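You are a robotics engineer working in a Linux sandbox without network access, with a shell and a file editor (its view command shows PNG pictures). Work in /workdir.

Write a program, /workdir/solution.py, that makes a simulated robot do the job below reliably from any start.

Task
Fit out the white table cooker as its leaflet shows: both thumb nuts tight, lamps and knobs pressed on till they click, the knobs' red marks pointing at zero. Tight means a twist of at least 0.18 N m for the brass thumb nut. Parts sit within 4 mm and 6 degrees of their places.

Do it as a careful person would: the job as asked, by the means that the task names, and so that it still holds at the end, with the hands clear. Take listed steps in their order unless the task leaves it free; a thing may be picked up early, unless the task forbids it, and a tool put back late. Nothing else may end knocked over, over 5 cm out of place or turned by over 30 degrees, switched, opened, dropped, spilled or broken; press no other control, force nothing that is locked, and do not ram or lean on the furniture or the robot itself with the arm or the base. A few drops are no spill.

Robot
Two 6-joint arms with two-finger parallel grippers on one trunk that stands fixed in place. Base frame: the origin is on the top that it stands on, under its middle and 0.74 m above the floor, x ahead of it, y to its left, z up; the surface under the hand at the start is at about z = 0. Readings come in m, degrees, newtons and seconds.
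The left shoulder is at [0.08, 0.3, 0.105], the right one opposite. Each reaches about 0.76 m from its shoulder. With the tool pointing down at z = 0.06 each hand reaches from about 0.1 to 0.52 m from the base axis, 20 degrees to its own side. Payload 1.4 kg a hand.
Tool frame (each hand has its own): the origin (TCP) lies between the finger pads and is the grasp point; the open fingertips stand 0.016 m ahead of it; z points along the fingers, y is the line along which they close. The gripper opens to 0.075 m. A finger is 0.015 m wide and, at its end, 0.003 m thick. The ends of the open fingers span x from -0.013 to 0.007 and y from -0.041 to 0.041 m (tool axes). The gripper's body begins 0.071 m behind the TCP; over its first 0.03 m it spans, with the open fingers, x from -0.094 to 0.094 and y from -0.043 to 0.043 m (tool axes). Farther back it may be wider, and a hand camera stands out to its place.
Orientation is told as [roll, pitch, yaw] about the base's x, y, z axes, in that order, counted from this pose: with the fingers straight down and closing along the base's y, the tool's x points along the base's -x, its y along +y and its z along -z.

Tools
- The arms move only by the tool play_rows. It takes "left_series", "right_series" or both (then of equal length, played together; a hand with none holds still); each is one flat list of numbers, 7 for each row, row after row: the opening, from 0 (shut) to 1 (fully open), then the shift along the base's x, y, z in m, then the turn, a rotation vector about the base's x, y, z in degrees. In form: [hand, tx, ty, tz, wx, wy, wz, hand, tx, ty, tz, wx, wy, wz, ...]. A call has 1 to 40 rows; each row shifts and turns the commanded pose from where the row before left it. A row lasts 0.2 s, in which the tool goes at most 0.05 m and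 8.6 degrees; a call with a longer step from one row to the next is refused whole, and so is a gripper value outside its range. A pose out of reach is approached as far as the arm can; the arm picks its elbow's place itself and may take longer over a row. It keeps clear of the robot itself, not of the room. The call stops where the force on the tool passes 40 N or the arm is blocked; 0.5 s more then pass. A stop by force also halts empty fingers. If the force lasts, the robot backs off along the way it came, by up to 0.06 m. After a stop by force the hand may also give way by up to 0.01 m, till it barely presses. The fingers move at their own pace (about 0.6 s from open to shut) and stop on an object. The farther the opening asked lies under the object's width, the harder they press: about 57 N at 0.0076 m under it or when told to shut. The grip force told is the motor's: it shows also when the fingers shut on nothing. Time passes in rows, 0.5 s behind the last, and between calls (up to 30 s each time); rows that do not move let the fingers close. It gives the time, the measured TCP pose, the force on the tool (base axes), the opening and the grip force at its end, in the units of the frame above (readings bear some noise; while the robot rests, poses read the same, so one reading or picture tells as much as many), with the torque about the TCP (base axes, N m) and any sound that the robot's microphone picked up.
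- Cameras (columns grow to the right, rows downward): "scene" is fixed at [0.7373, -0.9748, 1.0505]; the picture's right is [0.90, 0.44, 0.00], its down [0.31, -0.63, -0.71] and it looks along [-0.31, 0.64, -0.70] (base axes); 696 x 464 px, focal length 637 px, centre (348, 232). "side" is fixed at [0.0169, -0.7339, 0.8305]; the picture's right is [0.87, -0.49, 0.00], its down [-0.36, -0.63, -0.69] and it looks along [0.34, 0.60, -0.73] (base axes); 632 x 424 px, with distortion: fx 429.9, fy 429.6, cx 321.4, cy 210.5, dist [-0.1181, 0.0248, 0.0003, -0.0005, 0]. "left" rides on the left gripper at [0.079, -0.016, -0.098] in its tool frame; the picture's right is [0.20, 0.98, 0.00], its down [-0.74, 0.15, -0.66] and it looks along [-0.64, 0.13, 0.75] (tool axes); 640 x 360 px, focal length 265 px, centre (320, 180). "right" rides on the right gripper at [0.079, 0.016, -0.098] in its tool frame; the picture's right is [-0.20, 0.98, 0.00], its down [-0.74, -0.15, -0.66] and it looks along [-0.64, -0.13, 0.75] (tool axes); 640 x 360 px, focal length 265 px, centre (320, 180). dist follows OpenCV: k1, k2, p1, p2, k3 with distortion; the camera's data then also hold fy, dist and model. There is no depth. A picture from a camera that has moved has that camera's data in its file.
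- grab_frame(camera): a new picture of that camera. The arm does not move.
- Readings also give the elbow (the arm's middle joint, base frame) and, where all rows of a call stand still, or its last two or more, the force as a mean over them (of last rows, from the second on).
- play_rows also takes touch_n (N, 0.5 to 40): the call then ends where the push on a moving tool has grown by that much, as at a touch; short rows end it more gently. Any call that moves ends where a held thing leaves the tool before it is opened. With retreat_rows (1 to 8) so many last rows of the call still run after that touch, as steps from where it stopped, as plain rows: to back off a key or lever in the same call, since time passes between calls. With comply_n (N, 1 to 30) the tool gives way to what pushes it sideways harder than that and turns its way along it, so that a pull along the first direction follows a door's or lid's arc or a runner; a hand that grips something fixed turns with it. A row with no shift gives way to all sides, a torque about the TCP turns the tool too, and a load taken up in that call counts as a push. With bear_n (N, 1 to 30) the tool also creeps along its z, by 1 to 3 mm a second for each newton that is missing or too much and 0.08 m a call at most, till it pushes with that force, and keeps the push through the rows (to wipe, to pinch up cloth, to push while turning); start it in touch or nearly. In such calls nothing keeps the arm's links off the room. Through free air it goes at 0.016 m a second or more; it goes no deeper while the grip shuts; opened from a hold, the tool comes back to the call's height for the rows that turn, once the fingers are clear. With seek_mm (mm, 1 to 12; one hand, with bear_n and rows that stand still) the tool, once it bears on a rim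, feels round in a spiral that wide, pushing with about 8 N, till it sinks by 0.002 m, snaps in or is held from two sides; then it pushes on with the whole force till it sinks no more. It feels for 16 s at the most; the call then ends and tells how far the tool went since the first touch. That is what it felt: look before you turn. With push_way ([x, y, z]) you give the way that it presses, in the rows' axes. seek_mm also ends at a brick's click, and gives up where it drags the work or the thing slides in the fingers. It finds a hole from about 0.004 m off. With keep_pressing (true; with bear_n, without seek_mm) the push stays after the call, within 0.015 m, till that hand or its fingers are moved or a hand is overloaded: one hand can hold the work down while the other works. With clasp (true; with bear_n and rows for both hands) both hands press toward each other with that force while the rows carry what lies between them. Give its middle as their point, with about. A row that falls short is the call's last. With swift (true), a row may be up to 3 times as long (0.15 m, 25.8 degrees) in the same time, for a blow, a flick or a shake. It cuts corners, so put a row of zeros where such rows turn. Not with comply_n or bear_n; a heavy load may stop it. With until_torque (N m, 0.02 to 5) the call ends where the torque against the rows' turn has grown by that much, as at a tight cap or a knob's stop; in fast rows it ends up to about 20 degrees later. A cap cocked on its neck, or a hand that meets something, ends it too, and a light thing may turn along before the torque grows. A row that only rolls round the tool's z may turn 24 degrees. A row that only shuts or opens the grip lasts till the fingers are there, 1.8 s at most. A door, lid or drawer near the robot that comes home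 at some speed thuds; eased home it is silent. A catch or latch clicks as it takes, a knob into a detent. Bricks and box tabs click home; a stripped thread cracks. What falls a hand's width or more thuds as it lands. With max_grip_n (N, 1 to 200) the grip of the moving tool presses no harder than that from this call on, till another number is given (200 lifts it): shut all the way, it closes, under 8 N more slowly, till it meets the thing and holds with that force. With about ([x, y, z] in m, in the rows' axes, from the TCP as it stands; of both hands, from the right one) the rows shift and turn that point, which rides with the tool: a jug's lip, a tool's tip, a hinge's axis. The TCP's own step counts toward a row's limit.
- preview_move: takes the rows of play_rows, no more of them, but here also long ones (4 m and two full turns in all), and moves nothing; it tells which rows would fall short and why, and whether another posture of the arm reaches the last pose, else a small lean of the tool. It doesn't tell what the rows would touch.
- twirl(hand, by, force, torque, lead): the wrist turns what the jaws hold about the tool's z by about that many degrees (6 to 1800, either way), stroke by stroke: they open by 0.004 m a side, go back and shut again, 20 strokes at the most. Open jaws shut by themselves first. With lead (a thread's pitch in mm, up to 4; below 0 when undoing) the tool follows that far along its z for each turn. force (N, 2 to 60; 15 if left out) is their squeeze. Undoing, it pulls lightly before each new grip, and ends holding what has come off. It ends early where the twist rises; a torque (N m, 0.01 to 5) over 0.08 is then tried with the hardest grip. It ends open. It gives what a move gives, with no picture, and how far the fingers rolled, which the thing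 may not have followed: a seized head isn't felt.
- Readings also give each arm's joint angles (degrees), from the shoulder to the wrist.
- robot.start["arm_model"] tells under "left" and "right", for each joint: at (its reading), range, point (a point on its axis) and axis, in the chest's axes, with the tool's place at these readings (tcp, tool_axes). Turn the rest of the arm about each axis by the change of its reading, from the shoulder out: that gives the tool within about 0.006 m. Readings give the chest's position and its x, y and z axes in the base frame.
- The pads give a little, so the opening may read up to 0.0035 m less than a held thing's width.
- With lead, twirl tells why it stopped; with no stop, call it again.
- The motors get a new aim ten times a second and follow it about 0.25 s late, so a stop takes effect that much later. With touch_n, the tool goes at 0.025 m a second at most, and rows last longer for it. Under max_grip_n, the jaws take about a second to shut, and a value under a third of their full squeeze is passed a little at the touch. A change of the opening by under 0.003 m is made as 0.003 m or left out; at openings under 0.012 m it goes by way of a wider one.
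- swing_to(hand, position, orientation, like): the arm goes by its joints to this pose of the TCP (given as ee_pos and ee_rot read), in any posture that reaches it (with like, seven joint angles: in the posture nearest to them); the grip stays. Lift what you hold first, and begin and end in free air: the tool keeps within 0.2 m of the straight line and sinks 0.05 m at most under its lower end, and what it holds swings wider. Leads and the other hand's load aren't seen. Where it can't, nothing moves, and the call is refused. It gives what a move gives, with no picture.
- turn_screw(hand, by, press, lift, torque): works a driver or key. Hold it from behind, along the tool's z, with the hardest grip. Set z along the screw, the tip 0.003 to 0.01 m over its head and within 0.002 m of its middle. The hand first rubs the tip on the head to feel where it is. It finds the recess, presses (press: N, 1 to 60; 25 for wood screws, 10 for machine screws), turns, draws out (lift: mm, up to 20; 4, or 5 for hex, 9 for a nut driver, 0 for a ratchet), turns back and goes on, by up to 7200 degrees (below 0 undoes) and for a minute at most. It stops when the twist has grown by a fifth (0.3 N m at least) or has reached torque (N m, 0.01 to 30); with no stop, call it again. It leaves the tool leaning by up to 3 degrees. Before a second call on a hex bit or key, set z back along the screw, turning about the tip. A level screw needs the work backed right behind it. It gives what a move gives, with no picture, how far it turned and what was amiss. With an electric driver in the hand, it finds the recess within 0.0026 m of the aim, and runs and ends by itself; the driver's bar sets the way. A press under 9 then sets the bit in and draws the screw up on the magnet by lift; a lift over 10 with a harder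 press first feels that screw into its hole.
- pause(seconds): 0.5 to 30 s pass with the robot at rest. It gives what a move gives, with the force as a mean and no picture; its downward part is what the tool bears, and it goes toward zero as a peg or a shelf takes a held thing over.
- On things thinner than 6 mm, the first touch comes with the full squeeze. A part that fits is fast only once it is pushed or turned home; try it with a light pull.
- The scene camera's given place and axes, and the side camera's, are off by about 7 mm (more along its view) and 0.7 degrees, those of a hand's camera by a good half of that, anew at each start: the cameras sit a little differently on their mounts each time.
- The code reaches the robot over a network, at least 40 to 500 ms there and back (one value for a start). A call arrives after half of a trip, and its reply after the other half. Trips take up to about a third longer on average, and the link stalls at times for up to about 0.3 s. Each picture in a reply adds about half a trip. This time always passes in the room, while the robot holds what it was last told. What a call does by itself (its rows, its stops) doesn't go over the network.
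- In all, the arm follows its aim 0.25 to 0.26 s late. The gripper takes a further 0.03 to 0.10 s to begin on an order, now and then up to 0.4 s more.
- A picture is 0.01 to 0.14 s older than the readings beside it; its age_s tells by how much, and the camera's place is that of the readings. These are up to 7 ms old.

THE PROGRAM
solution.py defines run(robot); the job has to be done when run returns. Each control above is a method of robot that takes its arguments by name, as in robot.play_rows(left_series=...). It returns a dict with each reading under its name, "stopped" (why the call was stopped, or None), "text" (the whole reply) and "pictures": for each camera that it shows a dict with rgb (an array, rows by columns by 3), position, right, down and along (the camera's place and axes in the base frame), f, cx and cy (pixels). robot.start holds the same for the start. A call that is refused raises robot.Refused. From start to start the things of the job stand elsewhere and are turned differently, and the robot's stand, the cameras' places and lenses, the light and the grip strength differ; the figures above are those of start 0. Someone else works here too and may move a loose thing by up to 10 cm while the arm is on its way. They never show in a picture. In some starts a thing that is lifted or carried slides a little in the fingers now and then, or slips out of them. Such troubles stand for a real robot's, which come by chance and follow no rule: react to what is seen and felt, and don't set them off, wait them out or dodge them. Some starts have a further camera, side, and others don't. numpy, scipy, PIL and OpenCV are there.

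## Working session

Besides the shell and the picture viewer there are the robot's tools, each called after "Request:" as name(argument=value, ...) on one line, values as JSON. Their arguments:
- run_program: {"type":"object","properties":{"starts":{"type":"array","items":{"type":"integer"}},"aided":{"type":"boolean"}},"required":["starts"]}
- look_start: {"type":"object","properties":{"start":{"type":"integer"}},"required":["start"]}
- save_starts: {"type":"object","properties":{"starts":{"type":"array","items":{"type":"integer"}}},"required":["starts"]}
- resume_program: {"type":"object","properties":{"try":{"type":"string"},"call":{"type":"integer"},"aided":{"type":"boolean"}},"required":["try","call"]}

Start 0 reads:
t: 0.0
left_ee_pos: [0.3968, 0.2959, 0.1275]
left_ee_rot: [-0.3, 0.4, 0.1]
left_contact_force: [-0.9, -0.6, 0.2]
left_moment: [0.03, -0.01, -0.01]
left_grip_width: 0.075
left_grip_force: 0.1
left_joint angles: [0.5, 24.9, 0.0, 73.7, 81.8, 89.7, 0.6]
left_elbow: [0.1911, 0.299, 0.3441]
right_ee_pos: [0.3975, -0.2955, 0.1257]
right_ee_rot: [0.5, 0.6, -0.1]
right_contact_force: [0.3, 0.8, -0.2]
right_moment: [0.0, 0.01, 0.04]
right_grip_width: 0.075
right_grip_force: 0.0
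right_joint angles: [0.5, 25.2, 0.0, 73.5, 81.8, 89.5, 0.6]
right_elbow: [0.1932, -0.2988, 0.344]
chest position: [-0.0002, 0.0, 0.1051]
chest axes: [[1.0, 0.0, 0.0], [0.0, 1.0, 0.0], [0.0, 0.0, 1.0]]
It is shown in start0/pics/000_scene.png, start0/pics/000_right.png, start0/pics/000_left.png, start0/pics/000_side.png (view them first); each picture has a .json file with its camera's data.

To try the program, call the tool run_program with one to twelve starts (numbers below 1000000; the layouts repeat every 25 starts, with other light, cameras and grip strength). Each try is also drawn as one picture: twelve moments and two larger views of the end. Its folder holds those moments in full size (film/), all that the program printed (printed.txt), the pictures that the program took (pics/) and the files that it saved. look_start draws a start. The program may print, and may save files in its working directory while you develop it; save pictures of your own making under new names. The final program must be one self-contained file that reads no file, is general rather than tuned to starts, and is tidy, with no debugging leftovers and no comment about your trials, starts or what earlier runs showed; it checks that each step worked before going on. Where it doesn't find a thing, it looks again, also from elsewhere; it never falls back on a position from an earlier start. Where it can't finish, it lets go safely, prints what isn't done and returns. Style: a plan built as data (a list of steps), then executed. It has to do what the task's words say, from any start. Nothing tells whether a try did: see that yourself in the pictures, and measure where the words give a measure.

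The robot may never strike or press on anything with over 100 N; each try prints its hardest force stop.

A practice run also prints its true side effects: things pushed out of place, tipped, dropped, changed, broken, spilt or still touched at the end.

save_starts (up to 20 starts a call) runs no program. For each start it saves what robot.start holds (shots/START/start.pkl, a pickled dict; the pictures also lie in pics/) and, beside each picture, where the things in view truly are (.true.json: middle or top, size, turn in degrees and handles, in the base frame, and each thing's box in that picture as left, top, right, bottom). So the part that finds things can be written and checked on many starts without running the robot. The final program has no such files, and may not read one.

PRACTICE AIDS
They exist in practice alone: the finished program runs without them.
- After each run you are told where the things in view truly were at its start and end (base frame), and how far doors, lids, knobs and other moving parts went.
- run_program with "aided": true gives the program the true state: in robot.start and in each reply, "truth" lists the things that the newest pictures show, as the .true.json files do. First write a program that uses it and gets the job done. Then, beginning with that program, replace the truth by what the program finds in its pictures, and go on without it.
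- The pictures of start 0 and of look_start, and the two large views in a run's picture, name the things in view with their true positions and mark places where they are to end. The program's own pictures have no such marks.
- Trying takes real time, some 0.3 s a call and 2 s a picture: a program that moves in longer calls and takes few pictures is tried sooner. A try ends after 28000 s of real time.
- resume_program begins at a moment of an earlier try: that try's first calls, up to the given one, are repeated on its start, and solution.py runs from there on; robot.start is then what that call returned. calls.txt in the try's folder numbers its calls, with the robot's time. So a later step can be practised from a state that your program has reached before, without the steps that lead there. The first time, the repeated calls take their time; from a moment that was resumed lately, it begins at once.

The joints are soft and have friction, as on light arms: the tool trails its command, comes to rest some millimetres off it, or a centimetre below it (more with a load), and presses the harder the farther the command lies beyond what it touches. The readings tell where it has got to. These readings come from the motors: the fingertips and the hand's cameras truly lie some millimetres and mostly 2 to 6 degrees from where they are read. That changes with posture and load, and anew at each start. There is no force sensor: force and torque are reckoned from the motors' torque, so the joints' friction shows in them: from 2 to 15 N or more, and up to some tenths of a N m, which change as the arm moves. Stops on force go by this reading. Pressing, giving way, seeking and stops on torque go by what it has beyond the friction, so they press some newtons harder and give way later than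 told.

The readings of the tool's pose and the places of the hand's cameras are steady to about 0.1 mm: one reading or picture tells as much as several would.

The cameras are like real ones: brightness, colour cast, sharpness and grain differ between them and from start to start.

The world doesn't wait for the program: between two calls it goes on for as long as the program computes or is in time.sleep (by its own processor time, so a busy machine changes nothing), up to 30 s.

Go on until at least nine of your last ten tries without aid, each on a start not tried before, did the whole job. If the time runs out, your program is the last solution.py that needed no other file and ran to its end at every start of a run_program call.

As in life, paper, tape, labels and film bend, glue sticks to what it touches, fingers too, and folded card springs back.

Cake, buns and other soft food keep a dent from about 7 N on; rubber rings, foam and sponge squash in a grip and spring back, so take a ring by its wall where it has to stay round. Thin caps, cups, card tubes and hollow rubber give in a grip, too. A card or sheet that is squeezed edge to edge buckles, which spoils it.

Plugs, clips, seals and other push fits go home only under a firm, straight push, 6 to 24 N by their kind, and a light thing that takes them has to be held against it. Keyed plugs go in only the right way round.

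```bash
cd /workdir; ls -laR . | head -100; nproc; free -g; python3 --version
```

```text
.:
total 16
drwxr-xr-x  4 agent agent 4096 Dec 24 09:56 .
drwxr-xr-x 22 root  root  4096 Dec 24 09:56 ..
drwxr-xr-x  2 agent agent 4096 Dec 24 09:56 pics
drwxr-xr-x  3 agent agent 4096 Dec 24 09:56 start0

./pics:
total 8
drwxr-xr-x 2 agent agent 4096 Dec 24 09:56 .
drwxr-xr-x 4 agent agent 4096 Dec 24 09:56 ..

./start0:
total 12
drwxr-xr-x 3 agent agent 4096 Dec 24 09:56 .
drwxr-xr-x 4 agent agent 4096 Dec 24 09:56 ..
drwxr-xr-x 2 agent agent 4096 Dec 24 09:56 pics

./start0/pics:
total 1620
drwxr-xr-x 2 agent agent   4096 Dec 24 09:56 .
drwxr-xr-x 3 agent agent   4096 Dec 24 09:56 ..
-rw-r--r-- 1 agent agent    198 Jan  1  1970 000_left.json
-rw-r--r-- 1 agent agent 337204 Jan  1  1970 000_left.png
-rw-r--r-- 1 agent agent    200 Jan  1  1970 000_right.json
-rw-r--r-- 1 agent agent 350865 Jan  1  1970 000_right.png
-rw-r--r-- 1 agent agent    197 Jan  1  1970 000_scene.json
-rw-r--r-- 1 agent agent 471776 Jan  1  1970 000_scene.png
-rw-r--r-- 1 agent agent    278 Jan  1  1970 000_side.json
-rw-r--r-- 1 agent agent 464971 Jan  1  1970 000_side.png
2
               total        used        free      shared  buff/cache   available
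Mem:               3           0           3           0           0           3
Swap:              0           0           0
Python 3.13.15
```

View /workdir/start0/pics/000_scene.png

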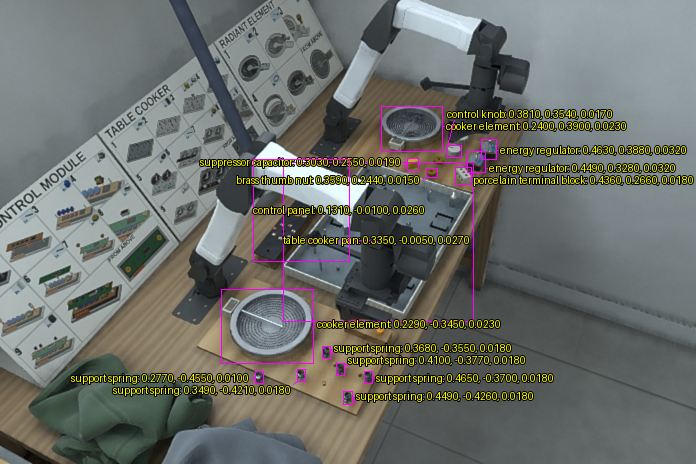

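View /workdir/start0/pics/000_right.png

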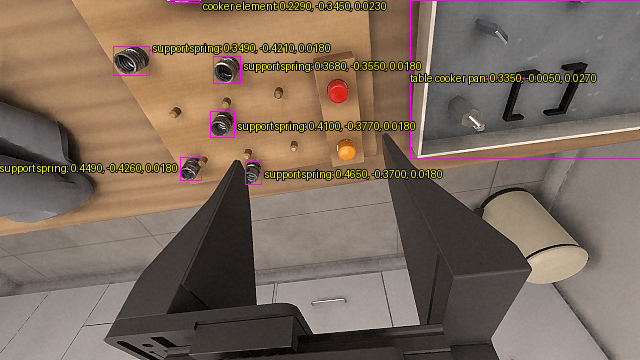

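View /workdir/start0/pics/000_left.png

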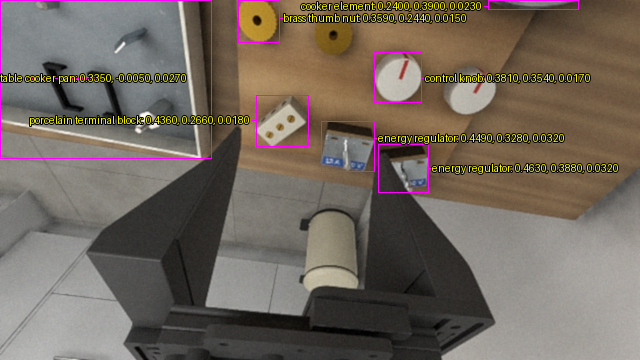

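View /workdir/start0/pics/000_side.png

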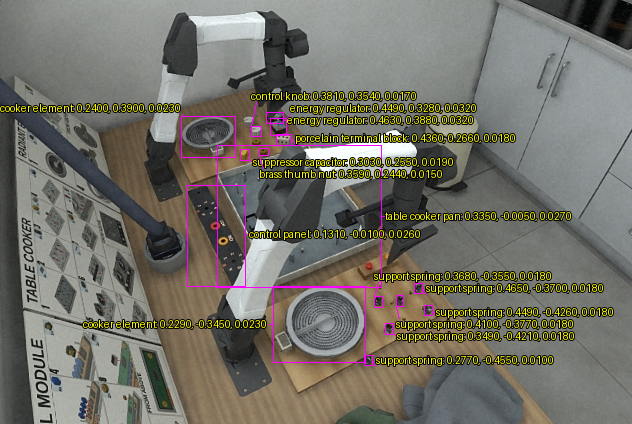

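Request:
save_starts(starts=[0,1,2,3,4,5,6,7,8,9,10,11,12,13,14,15,16,17,18,19])

```text
shots/0: start.pkl, pics/000_scene.true.json, pics/000_right.true.json, pics/000_left.true.json, pics/000_side.true.json
shots/1: start.pkl, pics/000_scene.true.json, pics/000_right.true.json, pics/000_left.true.json, pics/000_side.true.json
shots/2: start.pkl, pics/000_scene.true.json, pics/000_right.true.json, pics/000_left.true.json, pics/000_side.true.json
shots/3: start.pkl, pics/000_scene.true.json, pics/000_right.true.json, pics/000_left.true.json, pics/000_side.true.json
shots/4: start.pkl, pics/000_scene.true.json, pics/000_right.true.json, pics/000_left.true.json, pics/000_side.true.json
shots/5: start.pkl, pics/000_scene.true.json, pics/000_right.true.json, pics/000_left.true.json, pics/000_side.true.json
shots/6: start.pkl, pics/000_scene.true.json, pics/000_right.true.json, pics/000_left.true.json, pics/000_side.true.json
shots/7: start.pkl, pics/000_scene.true.json, pics/000_right.true.json, pics/000_left.true.json, pics/000_side.true.json
shots/8: start.pkl, pics/000_scene.true.json, pics/000_right.true.json, pics/000_left.true.json, pics/000_side.true.json
shots/9: start.pkl, pics/000_scene.true.json, pics/000_right.true.json, pics/000_left.true.json, pics/000_side.true.json
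shots/10: start.pkl, pics/000_scene.true.json, pics/000_right.true.json, pics/000_left.true.json, pics/000_side.true.json
shots/11: start.pkl, pics/000_scene.true.json, pics/000_right.true.json, pics/000_left.true.json, pics/000_side.true.json
shots/12: start.pkl, pics/000_scene.true.json, pics/000_right.true.json, pics/000_left.true.json, pics/000_side.true.json
shots/13: start.pkl, pics/000_scene.true.json, pics/000_right.true.json, pics/000_left.true.json, pics/000_side.true.json
shots/14: start.pkl, pics/000_scene.true.json, pics/000_right.true.json, pics/000_left.true.json, pics/000_side.true.json
shots/15: start.pkl, pics/000_scene.true.json, pics/000_right.true.json, pics/000_left.true.json, pics/000_side.true.json
shots/16: start.pkl, pics/000_scene.true.json, pics/000_right.true.json, pics/000_left.true.json, pics/000_side.true.json
shots/17: start.pkl, pics/000_scene.true.json, pics/000_right.true.json, pics/000_left.true.json, pics/000_side.true.json
shots/18: start.pkl, pics/000_scene.true.json, pics/000_right.true.json, pics/000_left.true.json, pics/000_side.true.json
shots/19: start.pkl, pics/000_scene.true.json, pics/000_right.true.json, pics/000_left.true.json, pics/000_side.true.json
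```

```bash
cd /workdir; cat start0/pics/*.json; ls shots shots/0 shots/0/*; pip list 2>/dev/null
```

```text
{"position": [0.3187, 0.2806, 0.2265], "right": [-0.2047, 0.9788, -0.0042], "down": [0.744, 0.1584, 0.6491], "along": [0.6361, 0.1299, -0.7606], "f": 264.7, "cx": 320.0, "cy": 180.0, "age_s": 0.039}{"position": [0.3195, -0.2797, 0.2243], "right": [0.2045, 0.9789, 0.0056], "down": [0.7459, -0.1596, 0.6467], "along": [0.6339, -0.1281, -0.7627], "f": 264.7, "cx": 320.0, "cy": 180.0, "age_s": 0.025}{"position": [0.7373, -0.9748, 1.0505], "right": [0.8965, 0.443, 0.0], "down": [0.3116, -0.6306, -0.7108], "along": [-0.3149, 0.6372, -0.7034], "f": 637.4, "cx": 348.0, "cy": 232.0, "age_s": 0.046}{"position": [0.0169, -0.7339, 0.8305], "right": [0.8716, -0.4902, 0.0], "down": [-0.3558, -0.6327, -0.6878], "along": [0.3371, 0.5995, -0.7259], "f": 429.9, "cx": 321.4, "cy": 210.5, "fy": 429.6, "dist": [-0.1181, 0.0248, 0.0003, -0.0005, 0], "model": "radial", "age_s": 0.042}shots/0/start.pkl

shots:
0
1
10
11
12
13
14
15
16
17
18
19
2
3
4
5
6
7
8
9

shots/0:
pics
start.pkl

shots/0/pics:
000_left.json
000_left.png
000_left.true.json
000_right.json
000_right.png
000_right.true.json
000_scene.json
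000_scene.png
000_scene.true.json
000_side.json
000_side.png
000_side.true.json
```

Request:
save_starts(starts=[20,21,22,23,24])

```text
shots/20: start.pkl, pics/000_scene.true.json, pics/000_right.true.json, pics/000_left.true.json, pics/000_side.true.json
shots/21: start.pkl, pics/000_scene.true.json, pics/000_right.true.json, pics/000_left.true.json, pics/000_side.true.json
shots/22: start.pkl, pics/000_scene.true.json, pics/000_right.true.json, pics/000_left.true.json, pics/000_side.true.json
shots/23: start.pkl, pics/000_scene.true.json, pics/000_right.true.json, pics/000_left.true.json, pics/000_side.true.json
shots/24: start.pkl, pics/000_scene.true.json, pics/000_right.true.json, pics/000_left.true.json, pics/000_side.true.json
```

```bash
cd /workdir; for c in scene left right side; do echo $c; cat shots/0/pics/000_$c.true.json; echo; done; python3 -c "
import pickle
d=pickle.load(open('shots/0/start.pkl','rb'))
for k,v in d.items():
    if k!='pictures': print(k,':',v)
import numpy, scipy, cv2, PIL
print(numpy.__version__, scipy.__version__, cv2.__version__, PIL.__version__)
"; python3 -c "import matplotlib; print(matplotlib.__version__)"; python3 -c "import torch"; which gcc g++
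```

```text
scene
{"time_s": 0.0, "things": [{"name": "table cooker pan", "centre": [0.335, -0.005, 0.027], "size": [0.406, 0.286, 0.053], "yaw": 88.0, "tilt": 0, "foot_top_z": [0.0, 0.053], "box": [283, 162, 473, 321]}, {"name": "support spring", "centre": [0.277, -0.455, 0.01], "size": [0.015, 0.015, 0.02], "yaw": 159.0, "tilt": 0, "foot_top_z": [0.0, 0.02], "box": [255, 371, 263, 383]}, {"name": "support spring", "centre": [0.41, -0.377, 0.018], "size": [0.015, 0.015, 0.02], "yaw": 119.0, "tilt": 0, "foot_top_z": [0.008, 0.028], "box": [336, 363, 344, 375]}, {"name": "support spring", "centre": [0.465, -0.37, 0.018], "size": [0.015, 0.015, 0.02], "yaw": -118.0, "tilt": 0, "foot_top_z": [0.008, 0.028], "box": [364, 371, 372, 383]}, {"name": "cooker element", "centre": [0.229, -0.345, 0.023], "size": [0.189, 0.165, 0.029], "yaw": 180.0, "tilt": 0, "foot_top_z": [0.008, 0.037], "box": [221, 289, 313, 363]}, {"name": "energy regulator", "centre": [0.463, 0.388, 0.032], "size": [0.042, 0.034, 0.047], "yaw": 111.0, "tilt": 0, "foot_top_z": [0.008, 0.055], "box": [481, 139, 496, 159]}, {"name": "support spring", "centre": [0.368, -0.355, 0.018], "size": [0.015, 0.015, 0.02], "yaw": -138.0, "tilt": 0, "foot_top_z": [0.008, 0.028], "box": [322, 346, 330, 358]}, {"name": "support spring", "centre": [0.349, -0.421, 0.018], "size": [0.015, 0.015, 0.02], "yaw": 59.0, "tilt": 0, "foot_top_z": [0.008, 0.028], "box": [297, 369, 305, 381]}, {"name": "support spring", "centre": [0.449, -0.426, 0.018], "size": [0.015, 0.015, 0.02], "yaw": 131.0, "tilt": 0, "foot_top_z": [0.008, 0.028], "box": [343, 391, 352, 404]}, {"name": "cooker element", "centre": [0.24, 0.39, 0.023], "size": [0.189, 0.165, 0.029], "yaw": -92.0, "tilt": 0, "foot_top_z": [0.008, 0.037], "box": [381, 106, 442, 151]},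 {"name": "energy regulator", "centre": [0.449, 0.328, 0.032], "size": [0.042, 0.034, 0.047], "yaw": 90.0, "tilt": 0, "foot_top_z": [0.008, 0.055], "box": [467, 151, 485, 172]}, {"name": "porcelain terminal block", "centre": [0.436, 0.266, 0.018], "size": [0.042, 0.022, 0.02], "yaw": 138.0, "tilt": 0, "foot_top_z": [0.008, 0.028], "box": [455, 167, 471, 184]}, {"name": "suppressor capacitor", "centre": [0.303, 0.255, 0.019], "size": [0.026, 0.015, 0.022], "yaw": -132.0, "tilt": 0, "foot_top_z": [0.008, 0.03], "box": [407, 158, 418, 170]}, {"name": "control panel", "centre": [0.131, -0.01, 0.026], "size": [0.37, 0.056, 0.003], "yaw": 90.0, "tilt": 0, "foot_top_z": [0.024, 0.027], "box": [253, 159, 349, 261]}, {"name": "brass thumb nut", "centre": [0.359, 0.244, 0.015], "size": [0.026, 0.026, 0.014], "yaw": -90.0, "tilt": 0, "foot_top_z": [0.008, 0.022], "box": [426, 168, 437, 177]}, {"name": "control knob", "centre": [0.381, 0.354, 0.017], "size": [0.034, 0.034, 0.017], "yaw": 90.0, "tilt": 0, "foot_top_z": [0.008, 0.025], "box": [447, 145, 461, 157]}]}
left
{"time_s": 0.0, "things": [{"name": "table cooker pan", "centre": [0.335, -0.005, 0.027], "size": [0.406, 0.286, 0.053], "yaw": 88.0, "tilt": 0, "foot_top_z": [0.0, 0.053], "box": [0, 0, 211, 158]}, {"name": "support spring", "centre": [0.277, -0.455, 0.01], "size": [0.015, 0.015, 0.02], "yaw": 159.0, "tilt": 0, "foot_top_z": [0.0, 0.02]}, {"name": "support spring", "centre": [0.41, -0.377, 0.018], "size": [0.015, 0.015, 0.02], "yaw": 119.0, "tilt": 0, "foot_top_z": [0.008, 0.028]}, {"name": "support spring", "centre": [0.465, -0.37, 0.018], "size": [0.015, 0.015, 0.02], "yaw": -118.0, "tilt": 0, "foot_top_z": [0.008, 0.028]}, {"name": "cooker element", "centre": [0.229, -0.345, 0.023], "size": [0.189, 0.165, 0.029],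 "yaw": 180.0, "tilt": 0, "foot_top_z": [0.008, 0.037]}, {"name": "energy regulator", "centre": [0.463, 0.388, 0.032], "size": [0.042, 0.034, 0.047], "yaw": 111.0, "tilt": 0, "foot_top_z": [0.008, 0.055], "box": [378, 144, 428, 192]}, {"name": "support spring", "centre": [0.368, -0.355, 0.018], "size": [0.015, 0.015, 0.02], "yaw": -138.0, "tilt": 0, "foot_top_z": [0.008, 0.028]}, {"name": "support spring", "centre": [0.349, -0.421, 0.018], "size": [0.015, 0.015, 0.02], "yaw": 59.0, "tilt": 0, "foot_top_z": [0.008, 0.028]}, {"name": "support spring", "centre": [0.449, -0.426, 0.018], "size": [0.015, 0.015, 0.02], "yaw": 131.0, "tilt": 0, "foot_top_z": [0.008, 0.028]}, {"name": "cooker element", "centre": [0.24, 0.39, 0.023], "size": [0.189, 0.165, 0.029], "yaw": -92.0, "tilt": 0, "foot_top_z": [0.008, 0.037], "box": [488, 0, 578, 9]}, {"name": "energy regulator", "centre": [0.449, 0.328, 0.032], "size": [0.042, 0.034, 0.047], "yaw": 90.0, "tilt": 0, "foot_top_z": [0.008, 0.055], "box": [321, 121, 374, 171]}, {"name": "porcelain terminal block", "centre": [0.436, 0.266, 0.018], "size": [0.042, 0.022, 0.02], "yaw": 138.0, "tilt": 0, "foot_top_z": [0.008, 0.028], "box": [256, 95, 308, 146]}, {"name": "suppressor capacitor", "centre": [0.303, 0.255, 0.019], "size": [0.026, 0.015, 0.022], "yaw": -132.0, "tilt": 0, "foot_top_z": [0.008, 0.03]}, {"name": "control panel", "centre": [0.131, -0.01, 0.026], "size": [0.37, 0.056, 0.003], "yaw": 90.0, "tilt": 0, "foot_top_z": [0.024, 0.027]}, {"name": "brass thumb nut", "centre": [0.359, 0.244, 0.015], "size": [0.026, 0.026, 0.014], "yaw": -90.0, "tilt": 0, "foot_top_z": [0.008, 0.022], "box": [238, 0, 279, 42]}, {"name": "control knob", "centre": [0.381, 0.354, 0.017], "size": [0.034, 0.034, 0.017], "yaw": 90.0, "tilt": 0, "foot_top_z":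 [0.008, 0.025], "box": [374, 52, 421, 102]}]}
right
{"time_s": 0.0, "things": [{"name": "table cooker pan", "centre": [0.335, -0.005, 0.027], "size": [0.406, 0.286, 0.053], "yaw": 88.0, "tilt": 0, "foot_top_z": [0.0, 0.053], "box": [410, 0, 640, 158]}, {"name": "support spring", "centre": [0.277, -0.455, 0.01], "size": [0.015, 0.015, 0.02], "yaw": 159.0, "tilt": 0, "foot_top_z": [0.0, 0.02]}, {"name": "support spring", "centre": [0.41, -0.377, 0.018], "size": [0.015, 0.015, 0.02], "yaw": 119.0, "tilt": 0, "foot_top_z": [0.008, 0.028], "box": [210, 111, 234, 137]}, {"name": "support spring", "centre": [0.465, -0.37, 0.018], "size": [0.015, 0.015, 0.02], "yaw": -118.0, "tilt": 0, "foot_top_z": [0.008, 0.028], "box": [245, 161, 261, 184]}, {"name": "cooker element", "centre": [0.229, -0.345, 0.023], "size": [0.189, 0.165, 0.029], "yaw": 180.0, "tilt": 0, "foot_top_z": [0.008, 0.037], "box": [170, 0, 199, 2]}, {"name": "energy regulator", "centre": [0.463, 0.388, 0.032], "size": [0.042, 0.034, 0.047], "yaw": 111.0, "tilt": 0, "foot_top_z": [0.008, 0.055]}, {"name": "support spring", "centre": [0.368, -0.355, 0.018], "size": [0.015, 0.015, 0.02], "yaw": -138.0, "tilt": 0, "foot_top_z": [0.008, 0.028], "box": [213, 56, 240, 83]}, {"name": "support spring", "centre": [0.349, -0.421, 0.018], "size": [0.015, 0.015, 0.02], "yaw": 59.0, "tilt": 0, "foot_top_z": [0.008, 0.028], "box": [113, 46, 149, 75]}, {"name": "support spring", "centre": [0.449, -0.426, 0.018], "size": [0.015, 0.015, 0.02], "yaw": 131.0, "tilt": 0, "foot_top_z": [0.008, 0.028], "box": [180, 157, 201, 180]}, {"name": "cooker element", "centre": [0.24, 0.39, 0.023], "size": [0.189, 0.165, 0.029], "yaw": -92.0, "tilt": 0, "foot_top_z": [0.008, 0.037]}, {"name": "energy regulator", "centre": [0.449, 0.328, 0.032],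 "size": [0.042, 0.034, 0.047], "yaw": 90.0, "tilt": 0, "foot_top_z": [0.008, 0.055]}, {"name": "porcelain terminal block", "centre": [0.436, 0.266, 0.018], "size": [0.042, 0.022, 0.02], "yaw": 138.0, "tilt": 0, "foot_top_z": [0.008, 0.028]}, {"name": "suppressor capacitor", "centre": [0.303, 0.255, 0.019], "size": [0.026, 0.015, 0.022], "yaw": -132.0, "tilt": 0, "foot_top_z": [0.008, 0.03]}, {"name": "control panel", "centre": [0.131, -0.01, 0.026], "size": [0.37, 0.056, 0.003], "yaw": 90.0, "tilt": 0, "foot_top_z": [0.024, 0.027]}, {"name": "brass thumb nut", "centre": [0.359, 0.244, 0.015], "size": [0.026, 0.026, 0.014], "yaw": -90.0, "tilt": 0, "foot_top_z": [0.008, 0.022]}, {"name": "control knob", "centre": [0.381, 0.354, 0.017], "size": [0.034, 0.034, 0.017], "yaw": 90.0, "tilt": 0, "foot_top_z": [0.008, 0.025]}]}
side
{"time_s": 0.0, "things": [{"name": "table cooker pan", "centre": [0.335, -0.005, 0.027], "size": [0.406, 0.286, 0.053], "yaw": 88.0, "tilt": 0, "foot_top_z": [0.0, 0.053], "box": [217, 145, 381, 287]}, {"name": "support spring", "centre": [0.277, -0.455, 0.01], "size": [0.015, 0.015, 0.02], "yaw": 159.0, "tilt": 0, "foot_top_z": [0.0, 0.02], "box": [364, 355, 372, 365]}, {"name": "support spring", "centre": [0.41, -0.377, 0.018], "size": [0.015, 0.015, 0.02], "yaw": 119.0, "tilt": 0, "foot_top_z": [0.008, 0.028], "box": [396, 295, 403, 306]}, {"name": "support spring", "centre": [0.465, -0.37, 0.018], "size": [0.015, 0.015, 0.02], "yaw": -118.0, "tilt": 0, "foot_top_z": [0.008, 0.028], "box": [414, 283, 422, 293]}, {"name": "cooker element", "centre": [0.229, -0.345, 0.023], "size": [0.189, 0.165, 0.029], "yaw": 180.0, "tilt": 0, "foot_top_z": [0.008, 0.037], "box": [273, 286, 365, 362]}, {"name": "energy regulator", "centre": [0.463, 0.388, 0.032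], "size": [0.042, 0.034, 0.047], "yaw": 111.0, "tilt": 0, "foot_top_z": [0.008, 0.055], "box": [266, 112, 283, 123]}, {"name": "support spring", "centre": [0.368, -0.355, 0.018], "size": [0.015, 0.015, 0.02], "yaw": -138.0, "tilt": 0, "foot_top_z": [0.008, 0.028], "box": [374, 296, 382, 307]}, {"name": "support spring", "centre": [0.349, -0.421, 0.018], "size": [0.015, 0.015, 0.02], "yaw": 59.0, "tilt": 0, "foot_top_z": [0.008, 0.028], "box": [385, 323, 393, 334]}, {"name": "support spring", "centre": [0.449, -0.426, 0.018], "size": [0.015, 0.015, 0.02], "yaw": 131.0, "tilt": 0, "foot_top_z": [0.008, 0.028], "box": [424, 305, 432, 315]}, {"name": "cooker element", "centre": [0.24, 0.39, 0.023], "size": [0.189, 0.165, 0.029], "yaw": -92.0, "tilt": 0, "foot_top_z": [0.008, 0.037], "box": [181, 116, 235, 157]}, {"name": "energy regulator", "centre": [0.449, 0.328, 0.032], "size": [0.042, 0.034, 0.047], "yaw": 90.0, "tilt": 0, "foot_top_z": [0.008, 0.055], "box": [270, 118, 286, 135]}, {"name": "porcelain terminal block", "centre": [0.436, 0.266, 0.018], "size": [0.042, 0.022, 0.02], "yaw": 138.0, "tilt": 0, "foot_top_z": [0.008, 0.028], "box": [276, 134, 291, 145]}, {"name": "suppressor capacitor", "centre": [0.303, 0.255, 0.019], "size": [0.026, 0.015, 0.022], "yaw": -132.0, "tilt": 0, "foot_top_z": [0.008, 0.03], "box": [240, 149, 249, 160]}, {"name": "control panel", "centre": [0.131, -0.01, 0.026], "size": [0.37, 0.056, 0.003], "yaw": 90.0, "tilt": 0, "foot_top_z": [0.024, 0.027], "box": [187, 185, 245, 286]}, {"name": "brass thumb nut", "centre": [0.359, 0.244, 0.015], "size": [0.026, 0.026, 0.014], "yaw": -90.0, "tilt": 0, "foot_top_z": [0.008, 0.022], "box": [259, 148, 268, 155]}, {"name": "control knob", "centre": [0.381, 0.354, 0.017], "size": [0.034, 0.034, 0.017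], "yaw": 90.0, "tilt": 0, "foot_top_z": [0.008, 0.025], "box": [251, 126, 261, 136]}]}
stopped : None
text : t: 0.0
left_ee_pos: [0.3968, 0.2959, 0.1275]
left_ee_rot: [-0.3, 0.4, 0.1]
left_contact_force: [-0.9, -0.6, 0.2]
left_moment: [0.03, -0.01, -0.01]
left_grip_width: 0.075
left_grip_force: 0.1
left_joint angles: [0.5, 24.9, 0.0, 73.7, 81.8, 89.7, 0.6]
left_elbow: [0.1911, 0.299, 0.3441]
right_ee_pos: [0.3975, -0.2955, 0.1257]
right_ee_rot: [0.5, 0.6, -0.1]
right_contact_force: [0.3, 0.8, -0.2]
right_moment: [0.0, 0.01, 0.04]
right_grip_width: 0.075
right_grip_force: 0.0
right_joint angles: [0.5, 25.2, 0.0, 73.5, 81.8, 89.5, 0.6]
right_elbow: [0.1932, -0.2988, 0.344]
chest position: [-0.0002, 0.0, 0.1051]
chest axes: [[1.0, 0.0, 0.0], [0.0, 1.0, 0.0], [0.0, 0.0, 1.0]]
t : 0.0
left_ee_pos : [0.3968, 0.2959, 0.1275]
left_ee_rot : [-0.3, 0.4, 0.1]
left_contact_force : [-0.9, -0.6, 0.2]
left_moment : [0.03, -0.01, -0.01]
left_grip_width : 0.075
left_grip_force : 0.1
left_joint angles : [0.5, 24.9, 0.0, 73.7, 81.8, 89.7, 0.6]
left_elbow : [0.1911, 0.299, 0.3441]
right_ee_pos : [0.3975, -0.2955, 0.1257]
right_ee_rot : [0.5, 0.6, -0.1]
right_contact_force : [0.3, 0.8, -0.2]
right_moment : [0.0, 0.01, 0.04]
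right_grip_width : 0.075
right_grip_force : 0.0
right_joint angles : [0.5, 25.2, 0.0, 73.5, 81.8, 89.5, 0.6]
right_elbow : [0.1932, -0.2988, 0.344]
chest position : [-0.0002, 0.0, 0.1051]
chest axes : [[1.0, 0.0, 0.0], [0.0, 1.0, 0.0], [0.0, 0.0, 1.0]]
arm_model : {'left': {'at': [0.46, 24.9, 0.0, 73.66, 81.83, 89.67, 0.55], 'range': [[-148.0, 173.0], [-88.0, 118.0], [0.0, 0.0], [2.0, 175.0], [-88.0, 88.0], [2.0, 178.0], [-118.0, 118.0]], 'point': [[0.06, 0.3, -0.0409], [0.08, 0.2998, 0.0], [0.08, 0.2998, 0.0], [0.1912, 0.2989, 0.2395], [0.4424, 0.2969, 0.2624], [0.4814, 0.2966, 0.1881], [0.4416, 0.2967, 0.1531]], 'axis': [[0.0, 0.0, -1.0], [0.0081, 1.0, 0.0], [0.0, 0.0, 0.0], [0.0081, 1.0, 0.0], [0.0081, 1.0, 0.0], [0.9999, -0.0081, -0.0068], [0.0069, 0.0056, 1.0]], 'slides': [False, False, False, False, False, False, False], 'tcp': [0.3967, 0.2959, 0.0224], 'tool_axes': [[-1.0, -0.0015, 0.0069], [-0.0016, 1.0, -0.0056], [-0.0069, -0.0056, -1.0]]}, 'right': {'at': [0.45, 25.24, 0.0, 73.54, 81.79, 89.52, 0.56], 'range': [[-148.0, 173.0], [-88.0, 118.0], [0.0, 0.0], [2.0, 175.0], [-88.0, 88.0], [2.0, 178.0], [-118.0, 118.0]], 'point': [[0.06, -0.3, -0.0409], [0.08, -0.2998, 0.0], [0.08, -0.2998, 0.0], [0.1925, -0.2989, 0.2388], [0.4438, -0.2969, 0.2608], [0.4826, -0.2967, 0.1864], [0.4428, -0.2967, 0.1515]], 'axis': [[0.0, 0.0, 1.0], [-0.0079, 1.0, 0.0], [0.0, 0.0, 0.0], [-0.0079, 1.0, 0.0], [-0.0079, 1.0, 0.0], [-0.9999, -0.0079, 0.0098], [-0.0099, 0.0083, -0.9999]], 'slides': [False, False, False, False, False, False, False], 'tcp': [0.3975, -0.2955, 0.0209], 'tool_axes': [[-1.0, 0.0019, 0.0099], [0.002, 1.0, 0.0083], [-0.0099, 0.0083, -0.9999]]}}
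2.3.5 1.16.1 4.12.0 12.3.0Traceback (most recent call last):
  File "<string>", line 1, in <module>
    import matplotlib; print(matplotlib.__version__)
    ^^^^^^^^^^^^^^^^^
ModuleNotFoundError: No module named 'matplotlib'
Traceback (most recent call last):
  File "<string>", line 1, in <module>
    import torch
ModuleNotFoundError: No module named 'torch'
which: no gcc in (/usr/local/sbin:/usr/local/bin:/usr/sbin:/usr/bin:/sbin:/bin)
which: no g++ in (/usr/local/sbin:/usr/local/bin:/usr/sbin:/usr/bin:/sbin:/bin)
```

```bash
cd /workdir; mkdir -p v; cat > vz.py <<'E'
import sys, cv2, numpy as np
def crop(p,box,s,out):
    im=cv2.imread(p)
    if box: im=im[box[1]:box[3],box[0]:box[2]]
    im=cv2.resize(im,None,fx=s,fy=s,interpolation=cv2.INTER_CUBIC)
    cv2.imwrite(out,im)
if __name__=='__main__':
    a=sys.argv
    box=list(map(int,a[4:8])) if len(a)>4 else None
    crop(a[1],box,float(a[3]),a[2])
E
python3 vz.py shots/0/pics/000_scene.png v/a.png 2.2; python3 vz.py shots/0/pics/000_side.png v/b.png 2.2; python3 vz.py shots/0/pics/000_scene.png v/c.png 6 80 40 290 260
```

```text
(no output)
```

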